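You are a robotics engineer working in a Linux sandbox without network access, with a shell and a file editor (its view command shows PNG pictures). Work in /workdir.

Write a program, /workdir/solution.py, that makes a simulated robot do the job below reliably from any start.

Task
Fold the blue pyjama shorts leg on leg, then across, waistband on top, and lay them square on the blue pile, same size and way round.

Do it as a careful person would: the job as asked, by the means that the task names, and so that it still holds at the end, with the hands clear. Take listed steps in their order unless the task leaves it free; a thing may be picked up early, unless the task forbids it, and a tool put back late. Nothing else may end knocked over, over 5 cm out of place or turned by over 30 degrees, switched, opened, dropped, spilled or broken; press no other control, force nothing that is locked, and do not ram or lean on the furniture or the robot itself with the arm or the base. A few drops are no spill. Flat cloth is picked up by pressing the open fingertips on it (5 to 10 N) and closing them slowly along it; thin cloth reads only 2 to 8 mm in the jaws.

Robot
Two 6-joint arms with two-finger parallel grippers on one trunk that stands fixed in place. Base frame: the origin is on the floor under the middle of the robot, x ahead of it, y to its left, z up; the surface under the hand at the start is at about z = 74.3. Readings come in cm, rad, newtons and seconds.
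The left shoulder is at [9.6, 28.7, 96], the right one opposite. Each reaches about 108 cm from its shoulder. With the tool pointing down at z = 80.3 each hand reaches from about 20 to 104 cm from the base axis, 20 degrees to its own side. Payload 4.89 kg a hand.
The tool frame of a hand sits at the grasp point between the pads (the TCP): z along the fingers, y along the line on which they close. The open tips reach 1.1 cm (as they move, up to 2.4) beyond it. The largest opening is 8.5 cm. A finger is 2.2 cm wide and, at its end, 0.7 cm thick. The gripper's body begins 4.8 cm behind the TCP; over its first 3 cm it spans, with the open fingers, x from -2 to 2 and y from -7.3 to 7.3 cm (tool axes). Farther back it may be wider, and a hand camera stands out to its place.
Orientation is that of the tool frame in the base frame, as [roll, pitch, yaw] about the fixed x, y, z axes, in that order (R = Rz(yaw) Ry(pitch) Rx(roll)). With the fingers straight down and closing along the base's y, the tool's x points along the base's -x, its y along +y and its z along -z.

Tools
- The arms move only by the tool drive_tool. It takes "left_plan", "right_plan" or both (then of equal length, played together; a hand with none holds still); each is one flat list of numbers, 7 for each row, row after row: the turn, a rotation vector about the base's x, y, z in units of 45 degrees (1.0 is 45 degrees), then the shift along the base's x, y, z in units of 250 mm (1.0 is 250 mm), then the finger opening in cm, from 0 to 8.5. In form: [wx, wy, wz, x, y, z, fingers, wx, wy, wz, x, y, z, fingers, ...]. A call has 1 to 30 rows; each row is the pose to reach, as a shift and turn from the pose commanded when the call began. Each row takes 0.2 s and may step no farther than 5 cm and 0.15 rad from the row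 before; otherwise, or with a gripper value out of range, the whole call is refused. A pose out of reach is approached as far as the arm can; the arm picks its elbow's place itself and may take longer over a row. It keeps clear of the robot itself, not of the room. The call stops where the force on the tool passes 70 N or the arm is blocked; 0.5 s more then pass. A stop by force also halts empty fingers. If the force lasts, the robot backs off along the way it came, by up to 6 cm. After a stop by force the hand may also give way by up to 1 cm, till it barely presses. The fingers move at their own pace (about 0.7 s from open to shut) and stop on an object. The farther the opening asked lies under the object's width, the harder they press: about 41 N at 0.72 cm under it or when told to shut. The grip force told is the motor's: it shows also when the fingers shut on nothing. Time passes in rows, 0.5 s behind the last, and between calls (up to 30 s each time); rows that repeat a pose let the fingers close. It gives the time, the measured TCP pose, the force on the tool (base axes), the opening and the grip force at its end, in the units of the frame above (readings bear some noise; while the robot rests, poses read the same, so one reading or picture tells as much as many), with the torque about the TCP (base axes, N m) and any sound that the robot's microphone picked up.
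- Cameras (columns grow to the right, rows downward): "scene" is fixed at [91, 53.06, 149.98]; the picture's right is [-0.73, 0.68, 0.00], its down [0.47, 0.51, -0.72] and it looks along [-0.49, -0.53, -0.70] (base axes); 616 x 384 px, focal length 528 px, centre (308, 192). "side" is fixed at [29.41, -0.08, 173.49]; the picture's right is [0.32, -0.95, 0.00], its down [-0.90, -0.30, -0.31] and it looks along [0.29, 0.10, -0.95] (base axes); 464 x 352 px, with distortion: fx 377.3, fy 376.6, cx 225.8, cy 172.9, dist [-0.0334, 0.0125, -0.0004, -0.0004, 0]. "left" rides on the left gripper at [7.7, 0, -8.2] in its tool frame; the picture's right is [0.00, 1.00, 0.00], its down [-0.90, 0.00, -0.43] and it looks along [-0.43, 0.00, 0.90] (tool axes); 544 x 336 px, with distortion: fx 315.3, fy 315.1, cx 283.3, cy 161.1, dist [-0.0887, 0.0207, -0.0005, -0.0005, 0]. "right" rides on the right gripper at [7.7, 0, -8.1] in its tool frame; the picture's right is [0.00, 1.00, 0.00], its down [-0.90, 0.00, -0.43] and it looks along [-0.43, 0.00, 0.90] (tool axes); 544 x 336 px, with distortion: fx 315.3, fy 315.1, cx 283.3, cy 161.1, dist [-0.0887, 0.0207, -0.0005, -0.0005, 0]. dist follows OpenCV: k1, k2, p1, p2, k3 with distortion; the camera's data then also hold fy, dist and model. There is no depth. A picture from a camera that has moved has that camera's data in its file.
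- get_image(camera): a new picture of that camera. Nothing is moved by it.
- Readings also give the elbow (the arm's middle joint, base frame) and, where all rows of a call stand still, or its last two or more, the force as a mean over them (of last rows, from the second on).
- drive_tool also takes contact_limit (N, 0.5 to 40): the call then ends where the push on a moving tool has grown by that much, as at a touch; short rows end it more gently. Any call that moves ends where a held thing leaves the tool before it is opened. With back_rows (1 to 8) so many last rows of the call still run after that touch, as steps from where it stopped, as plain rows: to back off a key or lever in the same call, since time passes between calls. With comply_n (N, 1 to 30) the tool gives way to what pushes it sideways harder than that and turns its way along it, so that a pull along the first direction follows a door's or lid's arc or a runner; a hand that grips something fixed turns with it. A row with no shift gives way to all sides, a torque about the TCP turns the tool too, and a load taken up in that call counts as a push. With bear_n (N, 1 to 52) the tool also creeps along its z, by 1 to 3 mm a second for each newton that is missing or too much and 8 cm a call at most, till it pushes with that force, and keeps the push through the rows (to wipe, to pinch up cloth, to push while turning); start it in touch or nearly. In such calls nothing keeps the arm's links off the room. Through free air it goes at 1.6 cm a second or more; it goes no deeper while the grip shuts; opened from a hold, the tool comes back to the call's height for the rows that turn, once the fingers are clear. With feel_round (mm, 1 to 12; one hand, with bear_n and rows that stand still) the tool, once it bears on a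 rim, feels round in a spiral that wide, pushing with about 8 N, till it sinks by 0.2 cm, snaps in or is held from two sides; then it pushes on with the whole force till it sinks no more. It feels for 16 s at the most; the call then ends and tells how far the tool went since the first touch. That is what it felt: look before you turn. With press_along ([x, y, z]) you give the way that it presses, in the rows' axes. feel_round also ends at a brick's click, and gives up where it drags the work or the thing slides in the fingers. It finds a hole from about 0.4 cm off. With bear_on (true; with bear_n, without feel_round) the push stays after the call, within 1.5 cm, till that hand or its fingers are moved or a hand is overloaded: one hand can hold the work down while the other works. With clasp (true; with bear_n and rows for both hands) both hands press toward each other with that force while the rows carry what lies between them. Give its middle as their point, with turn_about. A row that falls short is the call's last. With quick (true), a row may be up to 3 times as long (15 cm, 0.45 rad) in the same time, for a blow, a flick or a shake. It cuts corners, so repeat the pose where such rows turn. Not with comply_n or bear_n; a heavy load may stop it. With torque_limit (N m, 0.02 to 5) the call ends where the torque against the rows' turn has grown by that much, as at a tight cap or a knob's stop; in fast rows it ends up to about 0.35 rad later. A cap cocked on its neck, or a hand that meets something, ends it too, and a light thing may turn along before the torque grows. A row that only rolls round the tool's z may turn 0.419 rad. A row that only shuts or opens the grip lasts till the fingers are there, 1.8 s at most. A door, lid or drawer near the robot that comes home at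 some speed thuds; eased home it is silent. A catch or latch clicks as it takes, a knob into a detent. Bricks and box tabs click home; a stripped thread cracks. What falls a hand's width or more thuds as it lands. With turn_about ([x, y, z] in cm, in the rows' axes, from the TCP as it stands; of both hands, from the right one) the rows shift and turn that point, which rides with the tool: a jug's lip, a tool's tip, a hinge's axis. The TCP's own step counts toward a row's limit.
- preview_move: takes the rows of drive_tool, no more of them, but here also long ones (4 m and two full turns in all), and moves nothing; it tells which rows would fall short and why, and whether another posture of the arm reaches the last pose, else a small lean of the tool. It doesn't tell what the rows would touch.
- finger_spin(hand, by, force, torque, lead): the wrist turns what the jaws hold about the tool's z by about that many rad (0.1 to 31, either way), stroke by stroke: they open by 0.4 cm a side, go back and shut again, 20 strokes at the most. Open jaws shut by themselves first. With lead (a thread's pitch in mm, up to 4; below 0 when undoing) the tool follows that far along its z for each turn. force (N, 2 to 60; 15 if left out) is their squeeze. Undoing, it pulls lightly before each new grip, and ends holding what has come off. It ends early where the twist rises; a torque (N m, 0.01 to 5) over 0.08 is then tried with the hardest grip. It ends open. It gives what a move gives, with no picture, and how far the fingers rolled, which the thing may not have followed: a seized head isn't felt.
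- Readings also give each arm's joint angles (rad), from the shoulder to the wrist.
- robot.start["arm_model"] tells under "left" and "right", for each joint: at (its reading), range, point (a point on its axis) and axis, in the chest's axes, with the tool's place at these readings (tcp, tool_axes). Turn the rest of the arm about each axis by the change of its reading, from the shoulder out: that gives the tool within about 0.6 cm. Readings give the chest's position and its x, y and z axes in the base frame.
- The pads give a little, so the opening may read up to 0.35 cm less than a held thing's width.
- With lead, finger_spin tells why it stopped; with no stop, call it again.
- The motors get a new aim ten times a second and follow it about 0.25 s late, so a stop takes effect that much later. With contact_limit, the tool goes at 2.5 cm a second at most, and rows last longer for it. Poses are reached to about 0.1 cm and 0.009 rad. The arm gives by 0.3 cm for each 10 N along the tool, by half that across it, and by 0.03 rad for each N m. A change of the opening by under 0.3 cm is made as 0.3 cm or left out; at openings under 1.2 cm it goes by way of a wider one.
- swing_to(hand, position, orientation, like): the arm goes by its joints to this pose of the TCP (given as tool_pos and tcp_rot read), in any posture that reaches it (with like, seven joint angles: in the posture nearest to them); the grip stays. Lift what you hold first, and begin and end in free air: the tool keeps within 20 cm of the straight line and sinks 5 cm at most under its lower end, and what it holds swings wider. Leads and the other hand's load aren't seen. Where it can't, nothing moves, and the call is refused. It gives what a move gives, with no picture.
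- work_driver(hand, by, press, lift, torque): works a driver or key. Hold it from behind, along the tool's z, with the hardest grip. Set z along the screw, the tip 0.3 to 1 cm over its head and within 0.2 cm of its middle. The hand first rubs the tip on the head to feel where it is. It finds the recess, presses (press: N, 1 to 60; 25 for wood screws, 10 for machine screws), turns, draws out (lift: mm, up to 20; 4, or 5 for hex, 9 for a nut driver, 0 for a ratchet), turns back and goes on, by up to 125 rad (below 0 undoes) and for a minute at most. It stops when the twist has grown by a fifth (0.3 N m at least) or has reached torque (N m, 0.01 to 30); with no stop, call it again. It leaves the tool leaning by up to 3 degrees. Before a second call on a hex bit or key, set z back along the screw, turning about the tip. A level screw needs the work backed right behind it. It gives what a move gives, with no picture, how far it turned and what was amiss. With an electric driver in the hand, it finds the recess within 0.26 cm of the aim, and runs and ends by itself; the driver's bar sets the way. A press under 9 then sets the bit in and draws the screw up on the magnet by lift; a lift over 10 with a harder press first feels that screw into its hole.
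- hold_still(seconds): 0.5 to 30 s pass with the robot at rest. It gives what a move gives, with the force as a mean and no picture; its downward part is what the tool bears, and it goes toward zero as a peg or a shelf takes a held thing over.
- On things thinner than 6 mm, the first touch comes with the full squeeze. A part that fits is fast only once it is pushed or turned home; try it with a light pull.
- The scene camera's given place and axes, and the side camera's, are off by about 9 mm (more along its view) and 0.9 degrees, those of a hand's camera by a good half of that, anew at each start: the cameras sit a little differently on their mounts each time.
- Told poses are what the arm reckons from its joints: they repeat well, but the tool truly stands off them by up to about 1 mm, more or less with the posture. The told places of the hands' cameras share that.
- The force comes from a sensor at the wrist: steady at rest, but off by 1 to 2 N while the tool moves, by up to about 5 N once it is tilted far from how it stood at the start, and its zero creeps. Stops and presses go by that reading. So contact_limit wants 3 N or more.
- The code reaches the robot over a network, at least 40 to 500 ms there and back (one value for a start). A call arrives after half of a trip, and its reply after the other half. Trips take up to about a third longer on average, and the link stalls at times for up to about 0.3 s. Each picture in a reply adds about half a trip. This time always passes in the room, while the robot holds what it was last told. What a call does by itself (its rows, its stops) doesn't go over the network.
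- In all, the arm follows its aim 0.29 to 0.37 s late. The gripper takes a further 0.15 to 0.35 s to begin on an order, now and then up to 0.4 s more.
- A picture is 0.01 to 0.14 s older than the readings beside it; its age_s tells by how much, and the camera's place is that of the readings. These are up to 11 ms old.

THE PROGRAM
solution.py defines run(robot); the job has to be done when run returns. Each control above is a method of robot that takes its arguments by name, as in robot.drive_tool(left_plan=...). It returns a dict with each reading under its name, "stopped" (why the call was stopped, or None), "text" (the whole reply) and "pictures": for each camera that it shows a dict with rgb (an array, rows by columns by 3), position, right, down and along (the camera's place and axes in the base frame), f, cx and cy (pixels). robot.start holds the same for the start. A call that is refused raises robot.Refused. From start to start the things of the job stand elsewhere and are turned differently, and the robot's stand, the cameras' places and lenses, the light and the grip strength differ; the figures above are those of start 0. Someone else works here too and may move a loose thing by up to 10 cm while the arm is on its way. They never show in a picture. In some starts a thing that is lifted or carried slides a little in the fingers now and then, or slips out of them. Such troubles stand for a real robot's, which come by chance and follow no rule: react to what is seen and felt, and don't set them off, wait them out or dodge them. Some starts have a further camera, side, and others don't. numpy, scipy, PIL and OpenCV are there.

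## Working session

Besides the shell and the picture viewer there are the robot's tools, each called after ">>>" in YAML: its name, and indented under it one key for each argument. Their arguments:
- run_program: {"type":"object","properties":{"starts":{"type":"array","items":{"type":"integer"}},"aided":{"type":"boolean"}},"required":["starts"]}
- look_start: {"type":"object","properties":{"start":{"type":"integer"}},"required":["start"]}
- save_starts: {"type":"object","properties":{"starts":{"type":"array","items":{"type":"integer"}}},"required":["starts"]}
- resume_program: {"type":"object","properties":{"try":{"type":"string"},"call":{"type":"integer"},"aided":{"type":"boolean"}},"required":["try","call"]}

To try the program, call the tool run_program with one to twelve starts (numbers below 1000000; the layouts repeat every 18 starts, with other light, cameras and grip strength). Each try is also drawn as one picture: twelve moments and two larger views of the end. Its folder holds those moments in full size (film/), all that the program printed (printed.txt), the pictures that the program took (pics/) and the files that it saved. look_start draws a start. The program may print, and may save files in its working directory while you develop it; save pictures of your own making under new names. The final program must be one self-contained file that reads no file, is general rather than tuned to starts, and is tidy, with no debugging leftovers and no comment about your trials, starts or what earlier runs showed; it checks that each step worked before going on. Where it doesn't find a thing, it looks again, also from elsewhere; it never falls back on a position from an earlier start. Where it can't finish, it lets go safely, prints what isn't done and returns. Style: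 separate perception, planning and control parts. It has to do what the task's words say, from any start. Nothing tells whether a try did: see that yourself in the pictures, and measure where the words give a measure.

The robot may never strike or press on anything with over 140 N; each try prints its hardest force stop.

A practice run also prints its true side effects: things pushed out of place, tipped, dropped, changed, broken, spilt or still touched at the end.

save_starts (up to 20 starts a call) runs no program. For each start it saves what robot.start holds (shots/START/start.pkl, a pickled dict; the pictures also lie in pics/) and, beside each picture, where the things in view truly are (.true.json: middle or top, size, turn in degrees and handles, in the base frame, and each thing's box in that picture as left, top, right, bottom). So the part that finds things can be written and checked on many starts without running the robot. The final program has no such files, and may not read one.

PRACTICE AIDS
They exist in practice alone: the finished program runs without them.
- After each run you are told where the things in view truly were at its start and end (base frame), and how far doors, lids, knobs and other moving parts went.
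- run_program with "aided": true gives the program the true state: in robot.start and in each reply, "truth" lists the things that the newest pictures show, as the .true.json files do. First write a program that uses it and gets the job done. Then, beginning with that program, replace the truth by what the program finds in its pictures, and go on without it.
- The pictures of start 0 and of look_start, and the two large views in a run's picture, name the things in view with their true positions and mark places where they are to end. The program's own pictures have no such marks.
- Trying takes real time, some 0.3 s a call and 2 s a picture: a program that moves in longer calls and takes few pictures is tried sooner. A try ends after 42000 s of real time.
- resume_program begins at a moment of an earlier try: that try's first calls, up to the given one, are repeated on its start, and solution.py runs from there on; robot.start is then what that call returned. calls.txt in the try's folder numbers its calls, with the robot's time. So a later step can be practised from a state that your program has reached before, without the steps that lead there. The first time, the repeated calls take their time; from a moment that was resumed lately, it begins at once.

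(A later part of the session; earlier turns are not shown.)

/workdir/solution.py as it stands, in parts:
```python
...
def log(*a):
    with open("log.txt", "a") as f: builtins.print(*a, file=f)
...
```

```bash
cd /workdir/dev/src; cat 5_task.py
```

```text
# ======================================================================================
# The job
# ======================================================================================

ROUGH_TABLE_Z = 74.3
ATTEMPTS = 14
PATIENCE = 2400     # seconds after which no further attempt is begun


class Job:
    def __init__(self, robot):
        self.arms = Arms(robot)
        self.table = None
        self.near = None        # front middle of the free room
        self.pile = None
        self.seen_at = None     # where the shorts were seen last
        self.layings = 0        # how often they were laid out since they last hung from one hand

    def do(self):
        try:
            self.survey(54)
        except Setback as setback:
            print(f"Looking again, because {setback}.")
            self.survey(42)
        for attempt in range(1, ATTEMPTS + 1):
            try:
                if attempt > 1:
                    self.let_go()
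                    self.check_pile()
                shorts = self.spread(self.find_shorts())
                waist, hem = self.close_legs(shorts)
                shorts, long_fold = self.fold_leg_on_leg(waist, hem)
                self.fold_on_to_pile(shorts, long_fold)
                self.pat_flat()
                self.inspect_pile()
                return
            except Setback as setback:
                log("# !!", setback, "|")
                if attempt == ATTEMPTS or self.arms.reading["t"] > PATIENCE:
                    raise
                print(f"Beginning again, because {setback}.")

    # ---- moving about

    def go(self, *moves, step=4.5):
        self.arms.move(*self.table.choose(self.arms.poses, [moves]), step=step)

    def travel(self, move):
        self.arms.move(*self.table.route(self.arms.poses, move))

    # ---- looking

    def survey(self, apart):
        """Find the table, the pile and the shorts, and calibrate the hand cameras."""
        arms, z, views = self.arms, ROUGH_TABLE_Z, []
        for move in plan_overview(z, apart):
            arms.move(move)
            views += [arms.look(hand) for hand in HANDS]
        patches = find_patches(views[2:], z + 2, (70, 0), (55, 85))[:2]
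        if len(patches) < 2:
            raise Setback("the shorts and the pile are not both in view")
        pile, heap = sorted(patches, key=lambda patch: fit_outline(FOLDED, patch)[1])
        front, depth = find_table_edges(views[2:], z, (pile.middle + heap.middle) / 2)
        front.origin = front.world((0, front.local(pile.edge)[:, 1].max()))
        self.table = table = Table(z, front, depth, find_plants(views, z, front, depth))
        self.near, self.seen_at = place_workspace(table), heap.middle

        bare = 14, front.local(heap.edge)[:, 1].max() + 16
        self.go({"left": table.at("left", *bare, 9, -45, 5)})
        table.z = arms.press({"left": table.at("left", *bare, 0, -45, 5)}, 5, clearance=3)["left"]
        self.go({"left": table.at("left", *bare, 20, -60, OPEN)})

        groups = {hand: [] for hand in HANDS}
        for moves in plan_calibration({"left": heap.middle, "right": pile.middle}, table.z):
            views = []
            for move in moves:
                self.go(move)
                views += [arms.look(hand) for hand in HANDS]
            for hand in HANDS:
                groups[hand].append([view for view in views if view.hand == hand])
        for hand in HANDS:
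            arms.mount[hand] = estimate_mount(groups[hand], table.z + PILE_HEIGHT)
        self.pile = find_pile(groups["right"][0], table.z + PILE_HEIGHT, pile.middle)
        if not self.pile:
            raise Setback("the pile's outline is not clear")

    def look_down(self, hand, xy, height):
        table = self.table
        move = {hand: table.above(hand, Frame(xy, table.front.heading), height)}
        if OTHER[hand] not in self.arms.holding:
            move[OTHER[hand]] = table.aside(OTHER[hand])
        self.travel(move)
        return self.arms.look(hand)

    def cloth_beside_pile(self, views, xy, radius):
        pile = self.pile.world(FOLDED + 2.5 * unit(FOLDED - FOLDED_MIDDLE))
        return find_patches(views, self.table.z + 0.5, xy, (radius, radius), without=pile)

    def see(self, hand, xy, height, whole=True):
        """The shorts, as one hand sees them from above a place, and from beside it if parts are hidden."""
        views = []
        for shift in ((0, 0), (14, 0), (-6, 12), (-6, -12)):
            views.append(self.look_down(hand, xy + shift, height))
            patches = self.cloth_beside_pile(views, xy, 60)
            if patches and (patches[0].whole or not whole):
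                break
        if not patches:
            raise NotInView("the shorts are not in view")
        self.seen_at = patches[0].middle
        return patches[0]

    def check_pile(self):
        """See whether the pile is still where it was."""
        middle = self.pile.world(FOLDED_MIDDLE)
        pile = find_pile([self.look_down("right", middle, 50)], self.table.z + PILE_HEIGHT, middle)
        log("# pile", pile and distance(pile.world(FOLDED), self.pile.world(FOLDED)).max().round(1))
        if pile and distance(pile.world(FOLDED), self.pile.world(FOLDED)).max() > 0.8:
            self.pile = pile

    def inspect_pile(self):
        middle = self.pile.world(FOLDED_MIDDLE)
        views = [self.look_down("right", middle + shift, 50) for shift in ((-3, 0), (10, 0))]
        patches = find_patches(views, self.table.z + PILE_HEIGHT + 1.3, middle, (40, 40))
        if not patches or not lies_square(patches[0], self.pile):
            raise Setback("the shorts do not lie square on the pile")

    # ---- taking hold and letting go

    def take(self, corners, band_heading=None):
        """Pinch corners that lie on the table, after a second look from close by."""
        table, arms = self.table, self.arms
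        for deeper in (0, 0.8, 1.8):
            arms.move(plan_corner_grasps(table, arms.poses, corners, deeper, band_heading)[0])
            for hand, corner in corners.items():
                patches = self.cloth_beside_pile([arms.look(hand)], corner.tip, 20)
                if patches:
                    corners[hand] = patches[0].corner_again(corner)
            log("take", corners)
            hover, grasps = plan_corner_grasps(table, arms.poses, corners, deeper, band_heading)
            arms.move(hover)
            corners = {hand: corners[hand] for hand in arms.pinch(grasps)}
            if not corners:
                return
        raise Setback("a corner would not be pinched")

    def take_line(self, grasps, force):
        """Pinch all layers at both ends of a line to fold along; a hand that misses tries farther in."""
        middle = np.mean([p[XY] for p in grasps.values()], axis=0)
        for inward in (0, 1.5, 3):
            missed = self.arms.pinch({hand: shifted(p, inward * unit(middle - p[XY]))
                                      for hand, p in grasps.items() if hand not in self.arms.holding}, force)
            if not missed:
                return
            self.arms.move({hand: shifted(self.arms.poses[hand], up=3, gap=OPEN) for hand in missed})
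        raise Setback("the cloth would not be pinched where it is to fold")

    def let_go(self):
        """Lay whatever is still held out in the free room, and get both hands clear."""
        table, arms = self.table, self.arms
        keeper = next((hand for hand in sorted(arms.holding) if arms.thickness(hand) > EMPTY), None)
        arms.holding &= {keeper}
        idle = [hand for hand in HANDS if hand != keeper]
        arms.move({hand: shifted(arms.poses[hand], up=1, gap=max(4, arms.gap[hand])) for hand in idle})
        raised = {hand: shifted(p, up=max(0, table.z + 25 - p[Z])) for hand, p in arms.poses.items()}
        with suppress(Setback):
            self.travel({hand: at_ease(hand, drawn_in(hand, p, FULL_STRETCH - 1.5)) for hand, p in raised.items()})
        move = {hand: table.aside(hand) for hand in idle}
        if not keeper:
            self.travel(move)
            return
        a, b = table.front.local(self.near.origin)
        self.travel({**move, keeper: table.at(keeper, a + 12, b - 8, 56, 0)})
        self.go({keeper: table.at(keeper, a + 10, b - 6, 38, 0)}, {keeper: table.at(keeper, a + 34, b - 6, 9, 0)})
        self.drop(keeper)
        self.seen_at = self.near.world((20, -6))

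    def give_up(self):
        with suppress(Setback):
            self.let_go()
        self.arms.holding.clear()
        with suppress(Setback):
            self.arms.move({hand: shifted(p, gap=OPEN) for hand, p in self.arms.poses.items()})

    def drop(self, hand):
        """Let go of what a hand holds, close above the table."""
        here = self.arms.poses[hand]
        self.go({hand: within_reach(hand, pose(here[XY], self.table.z + 7, here[YAW]))})
        self.arms.release({hand: here[YAW] + 180})

    # ---- spreading the shorts

    def find_shorts(self):
        """The shorts on the table; if they lie on the pile, they are taken off it first."""
        with suppress(NotInView):
            shorts = self.see("left", self.seen_at, 55)
            if shorts.area > 200:
                return shorts
        self.go({"left": self.table.aside("left")})
        self.take_top("right", self.pile.world([(-8, -10), (-15, -15), (-21, -8)]), PILE_HEIGHT)
        self.let_go()
        self.check_pile()
        return self.see("left", self.seen_at, 55)

    def spread(self, shorts):
        """Lay the shorts out until the waistband shows, then hang them from it and lay them flat."""
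        table, heading = self.table, self.near.heading
        far_end = place_laying(table, self.pile)
        for _ in range(6):
            self.layings += 1
            waist = shorts.area > 800 and find_waist_corners(shorts, heading)
            wide = np.ptp(self.near.local(shorts.edge)[:, 1]) > LENGTH
            log("# pick", round(shorts.area), f"W{distance(*(c.tip for c in waist.values())):.1f}" if waist else "w" if wide else "h")
            if self.layings > 4 or not (waist or wide):
                shorts = self.lay_down(far_end, LAY_TOWARD, self.untangle(shorts) - 2)
            elif (waist and distance(waist["left"].tip, waist["right"].tip) > WAIST_WIDTH - 1.5
                  and not overreach(waist["right"].tip, LEANT_REACH)):
                span = self.take_waistband(waist)
                shorts = self.lay_down(place_waistband(table, self.pile), LAY_AWAY, span)
                if span > WAIST_SPAN - 2.5 and find_legs(shorts, heading):
                    return shorts
            else:
                self.take((find_hem_corners if waist else find_wide_corners)(shorts, heading))
                shorts = self.lay_down(far_end, LAY_TOWARD, self.hang_taut(like=self.arms.poses) - 2)
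        raise Setback("the shorts would not lie flat")

    def untangle(self, shorts):
        """Get a hold on two corners that lie far apart; returns how far."""
        self.layings = 0
        if shorts.area < 620:       # a heap
            self.take_top("left", find_pinch_spots(shorts, self.table.front, (4, 6)), 0)
            return self.take_far_corners(SHORT_TRAIL)
        if 1000 < shorts.area < 1400:       # if they lie double, this takes the upper leg alone
            self.take_top("left", find_pinch_spots(shorts, self.table.front, (0, -9)), 0)
        else:
            self.take({"left": shorts.sharp_corner(self.near.heading + 20)})
        return self.take_far_corners(LONG_TRAIL)

    def take_top(self, hand, spots, level):
        """Pinch the uppermost cloth at the first of these spots that gives a hold."""
        table, arms = self.table, self.arms
        for spot in spots:
            hover, grasp = plan_grasps(table, arms.poses, {hand: pose(spot, table.z + level, self.near.heading, gap=4)})
            arms.move(hover, {hand: shifted(hover[hand], up=-2, gap=4)})
            if not arms.pinch(grasp, clearance=4.5, force=4):
                return
        raise Setback("the shorts would not be pinched")

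    def take_trailing_end(self, trail):
        """Hang the shorts from the left hand, draw them on to the table, and take their end with the right."""
        table = self.table
        a, b = table.front.local(self.near.world((12, -8)))
        first, *moves = ({"left": table.at("left", a, b + left, height, yaw)} for left, height, yaw in trail)
        self.travel({**first, "right": table.at("right", a, -24, 25, 0, OPEN)})
        self.go(*moves, step=3.5)
        shorts = self.see("right", table.front.world((a, b)), 38, whole=False)
        self.take({"right": shorts.sharp_corner(table.front.heading - 73)})

    def take_lowest_corner(self, span):
        """Draw the shorts on to the table with both hands, and move the left to the corner that hung lowest."""
        table, near = self.table, self.near
        self.go(plan_line(table, near, span, 48), plan_line(table, near.moved(27), span, 20), step=4)
        self.drop("left")
        shorts = self.see("left", near.world((10, 0)), 44, whole=False)
        self.take({"left": shorts.sharp_corner(near.heading + 180, near.world((6, 14)), 26)})

    def hang_taut(self, like=None):
        """Lift the shorts between the hands; returns how far apart these are when the cloth is taut."""
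        arms = self.arms
        spans = np.clip(arms.span - 1, 22, 54), HEM_TO_HEM
        options = ([plan_line(self.table, self.near, span, 48, like=poses) for span in spans] for poses in (like, None))
        arms.move(self.table.choose(arms.poses, options)[0])
        arms.tighten(HEM_TO_HEM + 4, 1)
        log("span", arms.span)
        return min(arms.span + 0.5, HEM_TO_HEM + 1)

    def take_far_corners(self, trail):
        """Change from corner to corner until the hands hold two that lie far apart; returns how far."""
        self.take_trailing_end(trail)
        for changing in (*HANDS, *HANDS, None):
            taut = self.hang_taut()
            if taut > HEM_TO_HEM - 8:
                return taut
            if changing == "left":
                self.take_lowest_corner(taut - 0.5)
            elif changing == "right":
                self.go(plan_line(self.table, self.near, min(taut - 1, 34), 58))
                self.arms.release({"right": self.near.heading - 90}, gap=OPEN, path=LIFT_OFF)
                self.take_trailing_end(LONG_TRAIL)
        raise Setback("the shorts would not spread")

    def take_waistband(self, corners):
        """Pinch both ends of the waistband and draw it straight; returns how far apart the hands are."""
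        arms = self.arms
        self.take(corners, band_heading=bearing(corners["left"].tip - corners["right"].tip) - 90)
        arms.move({hand: shifted(p, -0.7 * SIDE[hand] * self.near.axes[1], up=2) for hand, p in arms.poses.items()})
        arms.tighten(WAIST_SPAN + 5, 0.3)
        log("span", arms.span)
        return arms.span

    def lay_down(self, far_end, path, span):
        """Draw what hangs between the hands on to the table, and look at it."""
        table, arms = self.table, self.arms
        arms.move(*plan_laying(table, arms.poses, far_end, min(span, WIDEST_SPAN), path), step=3.5)
        arms.release({hand: far_end.heading + 90 * SIDE[hand] for hand in HANDS})
        return self.see("left", far_end.world((-35, 0)), 62)

    def close_legs(self, shorts):
        """Slide the hems until they lie close and level; returns the ends of the centre line."""
        table, arms = self.table, self.arms
        for _ in range(3):
            legs = find_legs(shorts, self.near.heading)
            if not legs:
                break
            waist, tips = legs
            joint = place_joint(waist, tips)
            middle = Frame((tips["left"] + tips["right"]) / 2, joint.heading)
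            step, gap = joint.axes @ (tips["left"] - tips["right"])
            log("# tips", step.round(1), gap.round(1), table.front.local(middle.origin).round())
            if abs(step) < 1.7 and abs(gap - HEM_GAP) < 1.4:
                return waist.moved(-4), middle.moved(3.5 + abs(step) / 2)
            hover, down, shifts = plan_sliding(table, arms.poses, tips, joint)
            arms.move(hover)
            arms.press(down, 4, clearance=2)
            arms.move({hand: shifted(p, shifts[hand]) for hand, p in arms.poses.items()}, step=1)
            arms.release({hand: joint.heading + 90 * SIDE[hand] for hand in HANDS}, gap=1.5, path=LIFT_OFF)
            shorts = self.see("left", joint.world((12, 0)), 62)
        raise Setback("the legs do not lie side by side")

    # ---- folding

    def fold_leg_on_leg(self, waist, hem):
        """Lift the shorts by their centre line, so that leg hangs against leg, and lay them over."""
        table, arms = self.table, self.arms
        approach, grasps, (end, lean) = plan_centre_grasps(table, arms.poses, waist, hem)
        log("# halving", list(grasps)[0], round(end.heading - table.front.heading), lean)
        arms.move(*approach)
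        self.take_line(grasps, 10)
        arms.move(*plan_halving(table, grasps, LENGTH - 11, end, lean)[:2], step=3.5)
        arms.tighten(LENGTH - 4, 1)
        log("span", arms.span)
        moves = plan_halving(table, grasps, arms.span, end, lean)
        arms.move(moves[2], step=3.5)
        arms.move(*moves[3:], step=3.5)
        arms.release(dict.fromkeys(HANDS, end.heading + 90), gap=3)
        self.check_pile()
        shorts = self.see("left", end.world((-10, -8)), 54)
        long_fold = find_long_fold(shorts, end.heading)
        if not long_fold:
            raise Setback("leg does not lie neatly on leg")
        return shorts, long_fold

    def fold_on_to_pile(self, shorts, long_fold):
        """Lift the shorts by the line of the cross fold, and lay them on the pile, waistband on top."""
        table, arms = self.table, self.arms
        fold = place_cross_fold(shorts, long_fold)
        hover, grasps = plan_cross_grasps(table, arms.poses, shorts, fold)
        arms.move(hover)
        self.take_line(grasps, 14)
        carry, lay = plan_stacking(table, arms.poses, fold, self.pile)
        arms.move(*carry, step=3.5)
        log("# ahead", self.pile.local(arms.poses["left"][XY]).round(1))
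        arms.move(*lay, step=3)
        arms.release(dict.fromkeys(HANDS, self.pile.heading + 180), gap=2.5)

    def pat_flat(self):
        table, arms = self.table, self.arms
        self.travel({"left": table.aside("left")})
        for spot in self.pile.world(PATS):
            with suppress(Setback):
                wanted = {"right": pose(spot, table.z + PILE_HEIGHT + 0.7, self.pile.heading, gap=6)}
                hover, pat = plan_grasps(table, arms.poses, wanted)
                arms.move(hover)
                arms.press(pat, 7, clearance=2.4)
            arms.move({"right": shifted(arms.poses["right"], up=5)})
```

```bash
cd /workdir/dev; cat > final.py <<'EOF'
import glob, re, ast, collections
src = "".join(open(f).read() for f in sorted(glob.glob("/workdir/dev/src/[1-6]*.py")))
src = "".join(l for l in src.splitlines(True) if not l.lstrip().startswith("log("))
assert not re.search(r"(?<![.\w])log\(", src)
tree = ast.parse(src)
open("/workdir/solution.py", "w").write(src)
names = collections.Counter()
for n in ast.walk(tree):
    if isinstance(n, ast.Name) and isinstance(n.ctx, ast.Load): names[n.id] += 1
    if isinstance(n, ast.Attribute) and isinstance(n.ctx, ast.Load): names[n.attr] += 1
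for n in ast.walk(tree):
    if isinstance(n, (ast.FunctionDef, ast.ClassDef)) and not names[n.name] and not n.name.startswith("__"): print("unused def", n.name)
    if isinstance(n, ast.Name) and isinstance(n.ctx, ast.Store) and not names[n.id] and n.id != "_": print("unused name", n.id, n.lineno)
    if isinstance(n, ast.FunctionDef):
        loads = {m.id for m in ast.walk(n) if isinstance(m, ast.Name) and isinstance(m.ctx, ast.Load)}
        for m in ast.walk(n):
            if isinstance(m, ast.Name) and isinstance(m.ctx, ast.Store) and m.id not in loads and m.id != "_": print("unused local", n.name, m.id, m.lineno)
            if isinstance(m, ast.arg) and m.arg not in loads and m.arg != "self": print("unused arg", n.name, m.arg)
print(len(src.splitlines()), "lines; longest", max(map(len, src.splitlines())))
print([i + 1 for i, l in enumerate(src.splitlines()) if len(l) > 120])
EOF
python final.py; cat zv.py; ls ../runs | tail -30; ls ../runs/053_start2068 ../runs/053_start2068/pics | head -80
```

```text
unused def run
1433 lines; longest 120
[]
# zv.py run starts cols: zoomed, contrast-enhanced end views with cm ticks (pile frame from truth shift if it moved)
from hv import *
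cell=float(sys.argv[4]) if sys.argv[4:] else 0.0625; ims=[]
for s in starts:
    F=files(run,s,'right_end')
    if not F: continue
    j=job(run,s); v=load(group(F)[0]); z=j.table.z+4.6
    c=[load(f) for f in files(run,s,'right_halve')][-1]; pile=find_pile([c],j.table.z+PILE_HEIGHT,j.pile.world(FOLDED_MIDDLE))
    if not pile or distance(pile.world(FOLDED),j.pile.world(FOLDED)).max()<=.8: pile=j.pile
    hi=np.array((4,4)); o=shade([v],pile.world(grid((-31,-34),hi,cell)),z); px=lambda q:np.int32((hi-np.array(q))/cell)[...,::-1]
    for q in trace(FOLDED,1.0): cv2.circle(o,tuple(map(int,px(q))),1,(0,0,255),-1)
    for a in (-3,-9,-17,-24):
        for b in (*range(-3,3),*range(-32,-26)): cv2.line(o,tuple(map(int,px((a,b)))),tuple(map(int,px((a-(.7 if b%5==0 else .3),b)))),(0,255,255),1)
    ims.append(label(o,s))
sheet(ims,cols)
048_start2050
049_start2051
050_start2051
051_start2051
052_start2051
053_start2034
053_start2035
053_start2036
053_start2040
053_start2041
053_start2046
053_start2047
053_start2056
053_start2068
053_start2069
053_start2074
053_start2087
054_start2051
055_start2041
055_start3001
055_start3002
055_start3003
055_start3004
055_start3005
055_start3006
055_start3007
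055_start3008
055_start3009
055_start3010
055_start3011
../runs/053_start2068:
calls.txt
film
film.png
log.txt
pics
printed.txt
r002_left_survey.pkl
r003_right_survey.pkl
r005_left_survey.pkl
r006_right_survey.pkl
r008_left_survey.pkl
r009_right_survey.pkl
r016_left_survey.pkl
r017_right_survey.pkl
r019_left_survey.pkl
r020_right_survey.pkl
r023_left_survey.pkl
r024_right_survey.pkl
r026_left_survey.pkl
r027_right_survey.pkl
r029_left_survey.pkl
r030_right_survey.pkl
r033_left_survey.pkl
r034_right_survey.pkl
r036_left_look_down.pkl
r052_right_trail.pkl
r054_left_trail.pkl
r067_right_trail.pkl
r069_right_trail.pkl
r085_left_pick.pkl
r087_left_pick.pkl
r103_left_legs.pkl
r105_left_wide.pkl
r106_right_wide.pkl
r123_left_legs.pkl
r133_left_join.pkl
r150_right_halve.pkl
r152_left_halve.pkl
r196_right_end.pkl
r198_right_end.pkl
solution.py
text.txt

../runs/053_start2068/pics:
000_left.json
000_left.png
000_right.json
000_right.png
000_scene.json
000_scene.png
000_side.json
000_side.png
002_left.json
002_left.png
003_right.json
003_right.png
006_left.json
006_left.png
007_right.json
007_right.png
009_left.json
009_left.png
010_right.json
010_right.png
019_left.json
019_left.png
020_right.json
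020_right.png
023_left.json
023_left.png
024_right.json
024_right.png
028_left.json
028_left.png
029_right.json
029_right.png
031_left.json
031_left.png
032_right.json
```

```bash
cd /workdir/dev; cat d2.sh; sed -n 1,60p dry.py; cat e16.py; cat tail.py; cat hooks.py
```

```text
(python dry.py "$1" 0 1 2 3 4 5 6 7 8 > a.txt 2>&1 &  python dry.py "$1" 9 10 11 12 13 14 15 16 17 > b.txt 2>&1; wait); cat a.txt b.txt | sed 's/array//g'
# kinematic dry run: fake robot + fake perception, on measured layouts.  dry.py 'seeds' [layouts]
from lib2 import *
import builtins,inspect,traceback,lib2; builtins.log=lambda *a: None
LAY=pickle.load(open('lay3.pkl','rb'))
N=sum([[n]*k for n,k in (('upper',9),('elbow',4),('fore',9),('w1',4),('w2',4),('tool',5),('knuck',4),('cam',2))],[])
def why(s,start,moves):
    rows=interpolate(start,[{**start,**moves[0]},*moves[1:]],6); l,r=[Posture(h,rows[h]) for h in HANDS]
    ap=distance(l.balls[:,:,None],r.balls[:,None])-l.radii[:,None]-r.radii; i,a,b=np.unravel_index(ap.argmin(),ap.shape)
    return f"m{s.margin(start,moves):.1f} apart {ap.min():.1f}@{i}/{len(ap)} {N[a]}-{N[b]} str {l.stretch.min():.0f}-{l.stretch.max():.1f} {r.stretch.min():.0f}-{r.stretch.max():.1f} roll {abs(l.roll).max():.0f} {abs(r.roll).max():.0f} low {min((x.balls[...,2]-x.radii).min() for x in (l,r))-s.z:.1f}"
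old=Table.choose; OUT=[]; WHY=['']
def choose(s,start,options):
    seen=[]
    try:
        r=old(s,start,(seen.append(o) or o for o in options)); w=inspect.stack(0)[1].function
        if os.environ.get('V') and w in('plan_laying','plan_sliding'): OUT.append(f'{w[5:8]}{len(seen)-1}')
        return r
    except Setback: WHY[0]=why(s,start,max(seen,key=lambda m:s.margin(start,m))) if seen else 'none'; raise
Table.choose=choose
class FA(Arms):
    def __init__(s): s.P={'left':pose((55,30),105,0,gap=8.5),'right':pose((55,-30),105,0,gap=8.5)}; s.holding=set(); s.t=0; s.robot=s; s.gap={h:8.5 for h in HANDS}; s.reading={'stopped':None}; s.slip=1e9; s.empty=None
    def drive_tool(s,**k):
        for h in k: s.P[h[:-5]][GAP]=0
        if os.environ.get('V') and inspect.stack(0)[3].function=='take_waistband': OUT.append([p[YAW:GAP].round().astype(int).tolist() for p in s.P.values()])
        return s.reading
    poses=property(lambda s:{h:p.copy() for h,p in s.P.items()})
    def _drive(s,rows,**k):
        n=len(next(iter(rows.values())))
        if s.t>s.slip and s.holding: s.slip=1e9; s.empty=rng.choice(sorted(s.holding)); n=rng.integers(1,n+1); rows={h:r[:n] for h,r in rows.items()}
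        mv=[{h:r[i] for h,r in rows.items()} for i in range(n)]
        if s.T.margin(s.P,mv)<-1: OUT.append("\n    MARGIN "+'/'.join(f.function for f in inspect.stack(0)[1:4])+' '+why(s.T,s.P,mv))
        for h,r in rows.items():
            t,a=tool_frame(np.vstack([s.P[h],r])); assert distance(t[1:],t[:-1]).max()<5 and Rotation.from_matrix(a[1:]@a[:-1].transpose(0,2,1)).magnitude().max()<.15 and n<=30
            s.P[h]=pose_of_tool(h,*tool_frame(r[-1]),r[-1,GAP]); s.gap[h]=r[-1,GAP]
        s.t+=len(r)*.2+.7
    def thickness(s,h): return 0 if h==s.empty else .6
    def look(s,h): s.t+=.4
    def push(s,h): return max(0,(s.floor-s.P[h][Z])/.03)
    def feel(s,m):
        for h in m: s.P[h][Z]=s.floor
    def tighten(s,longest,slack):
        l,r=s.P.values(); w=unit(l[XY]-r[XY]); d=min(longest,s.taut.pop(0))-s.span
        s.move({h:shifted(p,SIDE[h]*w*d/2) for h,p in s.P.items()},step=.5)
def setup(n,seed):
    keys=[k for k in LAY if k%18==n]; z,o,hd,depth,pl,pc,yaw=LAY[keys[seed%len(keys)]]; jit=seed>0
    j=Job.__new__(Job); j.arms=FA(); j.arms.floor=z+.3; d=jit*rng.uniform(-1,1,2); j.pile=Frame(pc+d,yaw); f=Frame(o+d,hd)
    j.table=Table(z,f,depth,pl+d); j.Q=[]; j.arms.T=j.table; j.near=place_workspace(j.table); j.seen_at=f.world((21,24)); j.layings=0
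    class P:
        whole=True; middle=j.seen_at
        def corner(s,outward,*a): return Corner(j.near.world(j.Q.pop(0)),wrap(outward+180+jit*rng.normal()*20),90)
        sharp_corner=corner; corner_again=lambda s,c:c
    j.S=[]; j.cloth_beside_pile=lambda *a:[(j.S.pop(0) or P)() if j.S else P()]
    return j,f
lib2.find_pile=lambda *a:None; lib2.find_patches=lambda *a:[1]; lib2.lies_square=lambda *a:True
def patch(fr,poly,mirror=True):
    poly=np.array(poly,float)
    if mirror: poly=np.vstack([poly,poly[::-1]*(1,-1)])
    G=grid((-60,-40),(5,40),.2); m=np.zeros(G.shape[:2],np.uint8); cv2.fillPoly(m,[np.int32((poly+(60,40))[:,::-1]/.2)],1)
    return Patch(fr.world(G[m>0]),fr.world(trace(poly)),True,np.zeros(m.sum()))
TENT=[(0,17.5),(-4,17.5),(-17,23),(-37,30),(-36,20),(-26,0)]
LEGS=lambda g:[(0,18),(-4,18),(-25,26),(-45,24),(-45,g),(-27,.6),(-27,0)]
def go(spy):
    j = hooked(spy, 480)
    j.do()
    log("# DONE", spy.truth and round(spy.truth["top_z"] - j.table.z, 1))


# ---- dev wrapper
import pickle, time, traceback, inspect, builtins
def log(*a):
    with open("log.txt", "a") as f: builtins.print(*a, file=f)
np.set_printoptions(precision=2, suppress=True, linewidth=200)
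class Spy:
    def __init__(s, robot): s.r = robot; s.start = robot.start; s.Refused = robot.Refused; s.n = 0; s.t0 = time.time(); s.truth = None; s.job = None; s.tag = ""; s.note(robot.start)
    def where(s): return "/".join(f.function for f in inspect.stack(0)[::-1] if f.filename == inspect.stack(0)[0].filename and f.function not in ("run", "where", "_drive", "drive_tool", "get_image", "look", "go", "<module>"))
    def note(s, r):
        for t in r.get("truth") or []:
            if "lies_open" in t: s.truth = t
    def drive_tool(s, **kw):
        r = s.r.drive_tool(**kw); s.n += 1
        n = len(kw.get("left_plan", kw.get("right_plan"))) // 7
        log(f"{s.n} t={r['t']:.0f} {s.tag}:{s.where()} n={n}", *(f"| {h[0]} {np.array(r[h+'_tool_pos'])} F{np.array(r[h+'_contact_force'])} w{r[h+'_opening']} g{r[h+'_gripper_force']}" for h in HANDS if h + "_plan" in kw), "STOP " + r["stopped"][:70] if r["stopped"] else "")
        with open("text.txt", "a") as f: f.write(f"--- {s.n}\n{r['text']}\n")
        return r
    def get_image(s, camera):
        r = s.r.get_image(camera=camera); s.n += 1; s.note(r); j = s.job
        d = dict(r, where=s.where(), poses=j.arms.poses, mount=j.arms.mount.get(camera))
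        pickle.dump(d, open(f"r{s.n:03d}_{camera}_{s.tag or s.where().split('/')[-1]}.pkl", "wb")); return r
    def __getattr__(s, k): s.n += 1; return getattr(s.r, k)
def run(robot):
    spy = Spy(robot)
    try: go(spy)
    except Exception as e: log(traceback.format_exc()); builtins.print(repr(e)[:200])
    log("real", time.time() - spy.t0)
class Enough(Exception): pass
TAGS = dict(survey="survey", spread="wide", untangle="pick", take_far_corners="pick", take_trailing_end="trail", lay_open="open", lay_down="legs", join_legs="join", close_legs="join", fold_leg_on_leg="halve", fold_on_to_pile="cross", inspect_pile="end")
def hooked(spy, limit):
    j = spy.job = Job(spy); arms = j.arms
    def hook(name, tag):
        old = getattr(j, name)
        def new(*a):
            if name in ("spread",) and arms.reading["t"] > limit: raise Enough
            before, spy.tag = spy.tag, tag; r = old(*a)
            if name == "survey": log(j.table.z, j.table.front, j.table.depth, len(j.table.plants), j.table.plants.mean(0), j.pile)
            spy.tag = before
            return r
        setattr(j, name, new)
    for name, tag in TAGS.items():
        if hasattr(j, name): hook(name, tag)
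    return j
```

```bash
cd /workdir; head -c 1500 runs/053_start2068/calls.txt; echo; cat runs/053_start2068/pics/002_left.json; echo; cp solution.py dev/sol_056.py; cp -r dev/src dev/src_056; python -c "import solution"; rm -rf __pycache__
```

```text
1 2.7 s drive_tool
2 2.8 s get_image
3 3.0 s get_image
4 5.6 s drive_tool
5 5.7 s get_image
6 5.9 s get_image
7 7.7 s drive_tool
8 7.8 s get_image
9 8.0 s get_image
10 11.7 s drive_tool
11 12.8 s drive_tool
12 15.3 s drive_tool
13 16.2 s drive_tool
14 18.0 s drive_tool
15 21.0 s drive_tool
16 21.1 s get_image
17 21.3 s get_image
18 23.1 s drive_tool
19 23.2 s get_image
20 23.3 s get_image
21 26.5 s drive_tool
22 29.6 s drive_tool
23 29.7 s get_image
24 29.9 s get_image
25 31.7 s drive_tool
26 31.8 s get_image
27 32.0 s get_image
28 33.5 s drive_tool
29 33.7 s get_image
30 33.9 s get_image
31 37.0 s drive_tool
32 40.1 s drive_tool
33 40.2 s get_image
34 40.4 s get_image
35 44.0 s drive_tool
36 44.1 s get_image
37 48.0 s drive_tool
38 49.1 s drive_tool
39 51.3 s drive_tool
40 52.2 s drive_tool
41 53.1 s drive_tool
42 54.0 s drive_tool
43 54.9 s drive_tool
44 55.8 s drive_tool
45 57.9 s drive_tool
46 63.6 s drive_tool
47 66.8 s drive_tool
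48 68.3 s drive_tool
49 69.7 s drive_tool
50 72.8 s drive_tool
51 74.3 s drive_tool
52 74.4 s get_image
53 77.5 s drive_tool
54 77.6 s get_image
55 81.6 s drive_tool
56 82.7 s drive_tool
57 85.1 s drive_tool
58 86.0 s drive_tool
59 86.9 s drive_tool
60 87.9 s drive_tool
61 88.8 s drive_tool
62 90.7 s drive_tool
63 96.4 s drive_tool
64 100.7 s drive_tool
65 106.4 s drive_tool
66 108.9 s drive_tool
67 109.0 s get_image
68 112.5 s drive_tool
69 112.6 s get_image
70 114.5 s drive_tool
71 116.6 s drive_tool
72 118.1 s drive_tool
73 119.0 s drive_too
{"position": [46.22, 27.02, 137.25], "right": [-0.6168, 0.7872, -0.0023], "down": [0.3473, 0.2748, 0.8966], "along": [0.7064, 0.5522, -0.4428], "f": 315.3, "cx": 283.3, "cy": 161.1, "fy": 315.1, "dist": [-0.0887, 0.0207, -0.0005, -0.0005, 0], "model": "radial", "age_s": 0.027}
```

>>> run_program:
  starts: [1116,1117,1119,1120,1121,1123,1125,1126,1128,1130,1132,1133]

```text
start 1116: the program ran to its end; ended at 328 s after 187 calls; force stops 0; side effects: none; picture: runs/056_start1116/film.png
truly, at the start (base frame, cm): blue pyjama shorts middle [48.9, 14.0, 76.9], its own corners (two of the hem, then the upper outer ends) [[50.7, 21.9, 74.4], [53.6, 4.5, 74.4], [48.3, 15.0, 76.4], [51.1, 16.3, 77.1]], the middle of its top edge [52.1, 21.6, 76.7], 21% lying open; folded pyjama shorts middle [54.9, -26.2, 76.7], turned -105.0 degrees; folded pyjama shorts middle [53.5, -25.0, 75.1], turned -107.0 degrees; snake plant middle [91.6, 62.7, 99.3], turned -82.0 degrees
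truly, at the end (base frame, cm): blue pyjama shorts middle [53.6, -23.4, 78.4], its own corners (two of the hem, then the upper outer ends) [[55.9, -40.6, 78.1], [53.2, -41.0, 78.0], [66.5, -32.0, 79.6], [67.6, -30.0, 77.8]], the middle of its top edge [71.0, -13.9, 78.8], 32% lying open; folded pyjama shorts middle [54.6, -26.2, 76.7], turned -105.0 degrees; folded pyjama shorts middle [53.2, -25.0, 75.1], turned -107.0 degrees
Done: the shorts lie folded on the pile.

start 1117: the program ran to its end; ended at 338 s after 188 calls; force stops 0; side effects: none; picture: runs/056_start1117/film.png
truly, at the start (base frame, cm): blue pyjama shorts middle [50.6, 8.8, 77.1], its own corners (two of the hem, then the upper outer ends) [[52.7, 16.6, 74.6], [55.0, -0.9, 74.6], [50.0, 9.8, 76.6], [52.9, 11.0, 77.3]], the middle of its top edge [54.0, 16.2, 76.9], 21% lying open; folded pyjama shorts middle [59.5, -31.2, 76.9], turned -112.0 degrees; folded pyjama shorts middle [58.8, -29.5, 75.2], turned -115.0 degrees
truly, at the end (base frame, cm): blue pyjama shorts middle [58.5, -28.4, 78.8], its own corners (two of the hem, then the upper outer ends) [[61.9, -45.2, 78.9], [57.6, -44.9, 78.7], [69.3, -38.7, 80.1], [70.0, -37.8, 77.8]], the middle of its top edge [77.0, -22.4, 78.4], 31% lying open; folded pyjama shorts middle [59.5, -31.2, 76.9], turned -112.0 degrees; folded pyjama shorts middle [58.8, -29.5, 75.2], turned -115.0 degrees
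Done: the shorts lie folded on the pile.

start 1119: the program ran to its end; ended at 362 s after 185 calls; force stops 0; side effects: none; picture: runs/056_start1119/film.png
truly, at the start (base frame, cm): blue pyjama shorts middle [63.8, 2.7, 76.5], its own corners (two of the hem, then the upper outer ends) [[66.2, 10.4, 74.0], [67.8, -7.2, 74.0], [63.3, 3.7, 76.0], [66.2, 4.8, 76.7]], the middle of its top edge [67.6, 10.0, 76.3], 21% lying open; folded pyjama shorts middle [67.3, -39.3, 76.3], turned -88.0 degrees; folded pyjama shorts middle [65.3, -39.2, 74.6], turned -91.0 degrees
truly, at the end (base frame, cm): blue pyjama shorts middle [65.6, -37.1, 78.0], its own corners (two of the hem, then the upper outer ends) [[73.1, -50.6, 77.9], [72.6, -53.6, 78.6], [79.4, -42.6, 78.7], [80.9, -39.8, 77.3]], the middle of its top edge [79.4, -23.5, 78.7], 31% lying open; folded pyjama shorts middle [67.3, -39.3, 76.3], turned -88.0 degrees; folded pyjama shorts middle [65.3, -39.2, 74.6], turned -91.0 degrees
Done: the shorts lie folded on the pile.

start 1120: the program ran to its end; ended at 349 s after 194 calls; force stops 0; side effects: none; picture: runs/056_start1120/film.png
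truly, at the start (base frame, cm): blue pyjama shorts middle [72.8, 13.1, 76.6], its own corners (two of the hem, then the upper outer ends) [[75.2, 20.8, 74.1], [76.9, 3.3, 74.1], [72.3, 14.1, 76.1], [75.2, 15.3, 76.8]], the middle of its top edge [76.5, 20.5, 76.4], 21% lying open; folded pyjama shorts middle [81.9, -30.1, 76.4], turned -74.0 degrees; folded pyjama shorts middle [79.8, -29.6, 74.8], turned -77.0 degrees
truly, at the end (base frame, cm): blue pyjama shorts middle [80.0, -28.8, 78.2], its own corners (two of the hem, then the upper outer ends) [[90.1, -41.6, 77.5], [87.2, -41.8, 77.4], [95.1, -31.4, 79.0], [95.8, -25.5, 78.2]], the middle of its top edge [91.1, -14.9, 78.7], 31% lying open; folded pyjama shorts middle [81.9, -30.1, 76.4], turned -74.0 degrees; folded pyjama shorts middle [79.8, -29.6, 74.8], turned -77.0 degrees
Done: the shorts lie folded on the pile.

start 1121: the program ran to its end; ended at 339 s after 191 calls; force stops 0; side effects: none; picture: runs/056_start1121/film.png
truly, at the start (base frame, cm): blue pyjama shorts middle [60.3, 9.8, 76.0], its own corners (two of the hem, then the upper outer ends) [[63.8, 17.1, 73.5], [62.8, -0.5, 73.5], [60.0, 10.9, 75.5], [63.0, 11.6, 76.2]], the middle of its top edge [65.1, 16.5, 75.8], 21% lying open; folded pyjama shorts middle [67.3, -33.5, 75.8], turned -79.0 degrees; folded pyjama shorts middle [65.3, -33.0, 74.1], turned -82.0 degrees
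truly, at the end (base frame, cm): blue pyjama shorts middle [65.2, -31.7, 77.5], its own corners (two of the hem, then the upper outer ends) [[74.7, -44.0, 77.1], [74.6, -47.3, 77.6], [80.2, -34.8, 77.6], [80.6, -31.2, 76.7]], the middle of its top edge [77.4, -16.5, 78.2], 32% lying open; folded pyjama shorts middle [67.3, -33.5, 75.8], turned -79.0 degrees; folded pyjama shorts middle [65.3, -33.0, 74.1], turned -82.0 degrees
Done: the shorts lie folded on the pile.

start 1123: the program ran to its end; ended at 352 s after 187 calls; force stops 0; side effects: none; picture: runs/056_start1123/film.png
truly, at the start (base frame, cm): blue pyjama shorts middle [48.3, 8.0, 77.1], its own corners (two of the hem, then the upper outer ends) [[50.1, 15.9, 74.6], [53.0, -1.5, 74.6], [47.6, 9.1, 76.6], [50.5, 10.4, 77.3]], the middle of its top edge [51.4, 15.6, 76.9], 21% lying open; folded pyjama shorts middle [45.2, -29.6, 76.9], turned -98.0 degrees; folded pyjama shorts middle [43.2, -29.2, 75.2], turned -101.0 degrees; snake plant middle [92.0, 57.8, 99.5], turned -83.0 degrees
truly, at the end (base frame, cm): blue pyjama shorts middle [43.2, -27.1, 78.7], its own corners (two of the hem, then the upper outer ends) [[47.6, -44.1, 79.0], [48.0, -44.7, 78.3], [55.5, -34.0, 78.9], [57.6, -31.3, 77.8]], the middle of its top edge [58.0, -15.4, 79.4], 30% lying open; folded pyjama shorts middle [45.1, -29.6, 76.9], turned -98.0 degrees; folded pyjama shorts middle [43.1, -29.1, 75.2], turned -101.0 degrees
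Done: the shorts lie folded on the pile.

start 1125: the program ran to its end; ended at 339 s after 188 calls; force stops 0; side effects: none; picture: runs/056_start1125/film.png
truly, at the start (base frame, cm): blue pyjama shorts middle [56.2, 5.1, 75.7], its own corners (two of the hem, then the upper outer ends) [[58.8, 12.7, 73.2], [60.0, -4.9, 73.2], [55.7, 6.1, 75.2], [58.7, 7.2, 75.9]], the middle of its top edge [60.1, 12.3, 75.5], 21% lying open; folded pyjama shorts middle [71.1, -30.6, 75.5], turned -79.0 degrees; folded pyjama shorts middle [69.3, -30.8, 73.8], turned -81.0 degrees; snake plant middle [93.9, 62.4, 98.1], turned -73.0 degrees
truly, at the end (base frame, cm): blue pyjama shorts middle [69.0, -28.5, 77.3], its own corners (two of the hem, then the upper outer ends) [[78.3, -41.8, 77.3], [76.7, -44.2, 76.9], [84.6, -28.8, 78.0], [85.0, -29.1, 76.4]], the middle of its top edge [80.8, -14.4, 77.1], 30% lying open; folded pyjama shorts middle [71.1, -30.6, 75.5], turned -79.0 degrees; folded pyjama shorts middle [69.3, -30.8, 73.8], turned -81.0 degrees
Done: the shorts lie folded on the pile.

start 1126: the program ran to its end; ended at 332 s after 185 calls; force stops 0; side effects: none; picture: runs/056_start1126/film.png
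truly, at the start (base frame, cm): blue pyjama shorts middle [48.5, 7.2, 76.1], its own corners (two of the hem, then the upper outer ends) [[50.5, 15.1, 73.6], [53.0, -2.4, 73.6], [47.9, 8.3, 75.6], [50.8, 9.5, 76.3]], the middle of its top edge [51.8, 14.8, 75.9], 21% lying open; folded pyjama shorts middle [58.7, -32.2, 75.9], turned -102.0 degrees; folded pyjama shorts middle [57.5, -30.9, 74.2], turned -105.0 degrees; snake plant middle [83.9, 62.2, 98.5], turned -77.0 degrees
truly, at the end (base frame, cm): blue pyjama shorts middle [57.1, -30.0, 77.6], its own corners (two of the hem, then the upper outer ends) [[61.0, -48.1, 78.6], [59.4, -47.3, 76.9], [68.9, -38.3, 78.6], [71.4, -36.3, 77.2]], the middle of its top edge [73.9, -20.6, 78.5], 31% lying open; folded pyjama shorts middle [58.5, -32.2, 75.9], turned -102.0 degrees; folded pyjama shorts middle [57.2, -30.9, 74.2], turned -105.0 degrees
Done: the shorts lie folded on the pile.

start 1128: the program ran to its end; ended at 352 s after 190 calls; force stops 0; side effects: none; picture: runs/056_start1128/film.png
truly, at the start (base frame, cm): blue pyjama shorts middle [72.2, 4.9, 76.2], its own corners (two of the hem, then the upper outer ends) [[76.2, 11.9, 73.7], [73.9, -5.6, 73.7], [71.9, 6.0, 75.7], [75.0, 6.4, 76.4]], the middle of its top edge [77.4, 11.2, 76.0], 21% lying open; folded pyjama shorts middle [81.1, -31.4, 76.0], turned -84.0 degrees; folded pyjama shorts middle [79.2, -31.8, 74.4], turned -87.0 degrees
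truly, at the end (base frame, cm): blue pyjama shorts middle [79.4, -29.5, 77.8], its own corners (two of the hem, then the upper outer ends) [[87.1, -45.2, 77.9], [86.5, -46.4, 77.5], [94.1, -33.4, 78.8], [94.9, -31.0, 76.9]], the middle of its top edge [93.1, -14.8, 78.2], 31% lying open; folded pyjama shorts middle [81.1, -31.4, 76.0], turned -84.0 degrees; folded pyjama shorts middle [79.2, -31.8, 74.4], turned -87.0 degrees
Done: the shorts lie folded on the pile.

start 1130: the program ran to its end; ended at 390 s after 183 calls; force stops 0; side effects: none; picture: runs/056_start1130/film.png
truly, at the start (base frame, cm): blue pyjama shorts middle [53.2, 1.9, 76.6], its own corners (two of the hem, then the upper outer ends) [[55.8, 9.6, 74.1], [57.0, -8.0, 74.2], [52.7, 3.0, 76.1], [55.7, 4.0, 76.8]], the middle of its top edge [57.1, 9.2, 76.5], 21% lying open; folded pyjama shorts middle [63.7, -37.6, 76.4], turned -60.0 degrees; folded pyjama shorts middle [61.0, -37.2, 74.8], turned -63.0 degrees
truly, at the end (base frame, cm): blue pyjama shorts middle [60.9, -37.0, 78.1], its own corners (two of the hem, then the upper outer ends) [[74.5, -47.7, 77.7], [74.6, -50.0, 78.0], [75.8, -34.3, 80.1], [75.8, -32.6, 77.8]], the middle of its top edge [66.9, -18.5, 78.5], 31% lying open; folded pyjama shorts middle [63.7, -37.6, 76.4], turned -60.0 degrees; folded pyjama shorts middle [61.0, -37.2, 74.8], turned -63.0 degrees
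Done: the shorts lie folded on the pile.

start 1132: the program ran to its end; ended at 329 s after 184 calls; force stops 0; side effects: none; picture: runs/056_start1132/film.png
truly, at the start (base frame, cm): blue pyjama shorts middle [60.5, 29.5, 76.2], its own corners (two of the hem, then the upper outer ends) [[63.9, 36.9, 73.7], [63.2, 19.3, 73.7], [60.1, 30.7, 75.7], [63.2, 31.4, 76.4]], the middle of its top edge [65.2, 36.3, 76.0], 21% lying open; folded pyjama shorts middle [70.8, -6.1, 76.0], turned -104.0 degrees; folded pyjama shorts middle [69.5, -4.9, 74.3], turned -106.0 degrees
truly, at the end (base frame, cm): blue pyjama shorts middle [69.9, -3.1, 77.7], its own corners (two of the hem, then the upper outer ends) [[72.5, -17.9, 77.4], [72.1, -20.3, 77.9], [81.8, -11.6, 77.6], [84.1, -9.8, 77.0]], the middle of its top edge [86.9, 5.5, 78.4], 31% lying open; folded pyjama shorts middle [70.8, -6.1, 76.0], turned -104.0 degrees; folded pyjama shorts middle [69.5, -4.9, 74.3], turned -106.0 degrees
Done: the shorts lie folded on the pile.

start 1133: the program ran to its end; ended at 349 s after 194 calls; force stops 0; side effects: none; picture: runs/056_start1133/film.png
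truly, at the start (base frame, cm): blue pyjama shorts middle [74.1, 1.3, 76.8], its own corners (two of the hem, then the upper outer ends) [[78.1, 8.3, 74.3], [75.7, -9.2, 74.3], [73.8, 2.4, 76.2], [76.9, 2.9, 76.9]], the middle of its top edge [79.3, 7.6, 76.6], 21% lying open; folded pyjama shorts middle [80.2, -40.3, 76.6], turned -98.0 degrees; folded pyjama shorts middle [78.2, -39.8, 74.9], turned -101.0 degrees
truly, at the end (base frame, cm): blue pyjama shorts middle [78.7, -37.8, 78.4], its own corners (two of the hem, then the upper outer ends) [[84.0, -52.6, 77.5], [80.4, -51.8, 77.5], [91.7, -45.5, 78.6], [92.3, -42.8, 77.5]], the middle of its top edge [95.2, -29.8, 77.8], 31% lying open; folded pyjama shorts middle [80.2, -40.3, 76.6], turned -98.0 degrees; folded pyjama shorts middle [78.2, -39.8, 74.9], turned -101.0 degrees
Done: the shorts lie folded on the pile.
```

```bash
cd /workdir; cmp solution.py dev/sol_056.py && echo same; cat runs/056_start*/printed.txt; ls runs/056_start1116 runs/056_start1116/film; ls runs/056_start1116/pics | tail -12; cat dev/hv.py; cat dev/lib2.py; cat dev/tw.py
```

```text
same
Done: the shorts lie folded on the pile.
Done: the shorts lie folded on the pile.
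Done: the shorts lie folded on the pile.
Done: the shorts lie folded on the pile.
Done: the shorts lie folded on the pile.
Done: the shorts lie folded on the pile.
Done: the shorts lie folded on the pile.
Done: the shorts lie folded on the pile.
Done: the shorts lie folded on the pile.
Done: the shorts lie folded on the pile.
Done: the shorts lie folded on the pile.
Done: the shorts lie folded on the pile.
runs/056_start1116:
calls.txt
film
film.png
pics
printed.txt
solution.py

runs/056_start1116/film:
00_0s.png
01_18s.png
02_45s.png
03_63s.png
04_86s.png
05_104s.png
06_133s.png
07_162s.png
08_196s.png
09_231s.png
10_290s.png
11_328s.png
133_left.json
133_left.png
147_left.json
147_left.png
167_right.json
167_right.png
169_left.json
169_left.png
220_right.json
220_right.png
222_right.json
222_right.png
# hv.py run starts cols: halved shorts in the cross-fold frame, and the end in the pile's frame
from lib2 import *
log=lambda *a:None
import lib2; lib2.log=log
run,starts=sys.argv[1],sys.argv[2].split(','); cols=int(sys.argv[3])
if starts==['all']: starts=sorted((d.split('start')[1] for d in glob.glob(f'/workdir/runs/{run}_*')),key=lambda x:int(x.split('_')[0]))
ims=[]; cell=0.125
def group(F):
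    N=[int(os.path.basename(f)[1:4]) for f in F]; k=len(F)-1
    while k and N[k]-N[k-1]<=3: k-=1
    return F[k:]
def shade(V,P,z):
    num=0; den=1e-9
    for v in V:
        w=(v.sample(v.clear,P,z)>.99)[...,None]*(1e3 if v is V[0] else 1); num=num+w*v.sample(v.rgb,P,z)/np.median(v.rgb[v.cloth>0],0); den=den+w
    return np.ascontiguousarray(np.clip((1+(num/den-1)*1.8)*(.35,.45,.7)*255,0,255).astype(np.uint8)[::-1,::-1,::-1])
if __name__=='__main__':
  for s in starts:
    F=files(run,s,'left_halve')
    if not F: continue
    j=job(run,s); V=[load(f) for f in group(F)]; p=j.cloth_beside_pile(V,V[0].eye[:2],70)[0]
    h=[float(l.split()[3]) for l in open(f'/workdir/runs/{run}_start{s}/log.txt') if l.startswith('# halving')][-1]+j.table.front.heading
    lf=find_long_fold(p,h)
    if not lf: continue
    f=place_cross_fold(p,lf); hi=np.array((30,18)); P=f.world(grid((-25,-18),hi,cell))
    o=shade(V,P,j.table.z+.6); cv2.line(o,(0,240),(288,240),(0,0,255),1)
    ims.append(label(o,f'{s} sk{lf.heading-f.heading:.1f} w{np.ptp(f.local(p.edge)[:,1]):.1f} t{j.pile.heading-f.heading:.0f}'))
  sheet(ims,cols)
import sys,glob,pickle,time,os; sys.path.insert(0,'/workdir/dev')
exec(''.join(open(f).read() for f in sorted(glob.glob('/workdir/dev/src/[1-5]*.py'))))
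np.set_printoptions(precision=2,suppress=True,linewidth=200)
def load(f,mount=None):
    r=pickle.load(open(f,'rb')); h,p=list(r['pictures'].items())[0]
    v=View(p,h,r['poses'],r['mount'] if mount is None else mount); v.r=r; v.hand=h; return v
def files(run,s,pat): return sorted(glob.glob(f'/workdir/runs/{run}_start{s}/r*_{pat}.pkl'))
def top(v,places,z,mask=False):
    im=v.rgb*(0.5+0.5*v.clear[...,None]) if mask else v.rgb
    return np.ascontiguousarray(np.clip(v.sample(im,places,z)*255,0,255).astype(np.uint8)[::-1,::-1,::-1])
def sheet(ims,cols,f='/workdir/dev/m.jpg'):
    ims=list(ims)
    while len(ims)%cols: ims.append(ims[0]*0)
    cv2.imwrite(f,np.vstack([np.hstack(ims[i:i+cols]) for i in range(0,len(ims),cols)]),[1,92])
def label(im,t): cv2.putText(im,str(t),(4,14),0,0.5,(0,0,220),1); return im
import re,builtins
def job(run,s):
    l=[l for l in open(f'/workdir/runs/{run}_start{s}/log.txt') if re.match(r'\d\d\.\d+ Frame',l)]
    n=[float(x) for x in re.findall(r'-?\d+\.?\d*',l[0].replace('float64',''))]; j=Job.__new__(Job)
    j.table=Table(n[0],Frame(np.array(n[1:3]),n[3]),n[4],np.zeros((0,2))); j.pile=Frame(np.array(n[8:10]),n[10]); return j
from lib2 import *
for d in sorted(glob.glob(f'/workdir/runs/{sys.argv[1]}_*')):
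    s=d.split('start')[1]; F=files(sys.argv[1],s,'right_end')
    if not F: continue
    j=job(sys.argv[1],s); r=pickle.load(open(F[-1],'rb'))
    for t in r['truth']:
        if 'own_corners' in t:
            print(s,'C',j.pile.local(np.array(t['corners'])[:,:2]).round(1).tolist(),'own',j.pile.local(np.array(t['own_corners'])[:,:2]).round(1).tolist(),'neck',j.pile.local(np.array(t['neck'])[:2]).round(1))
print({k:v for k,v in r['truth'][-1].items()})
```

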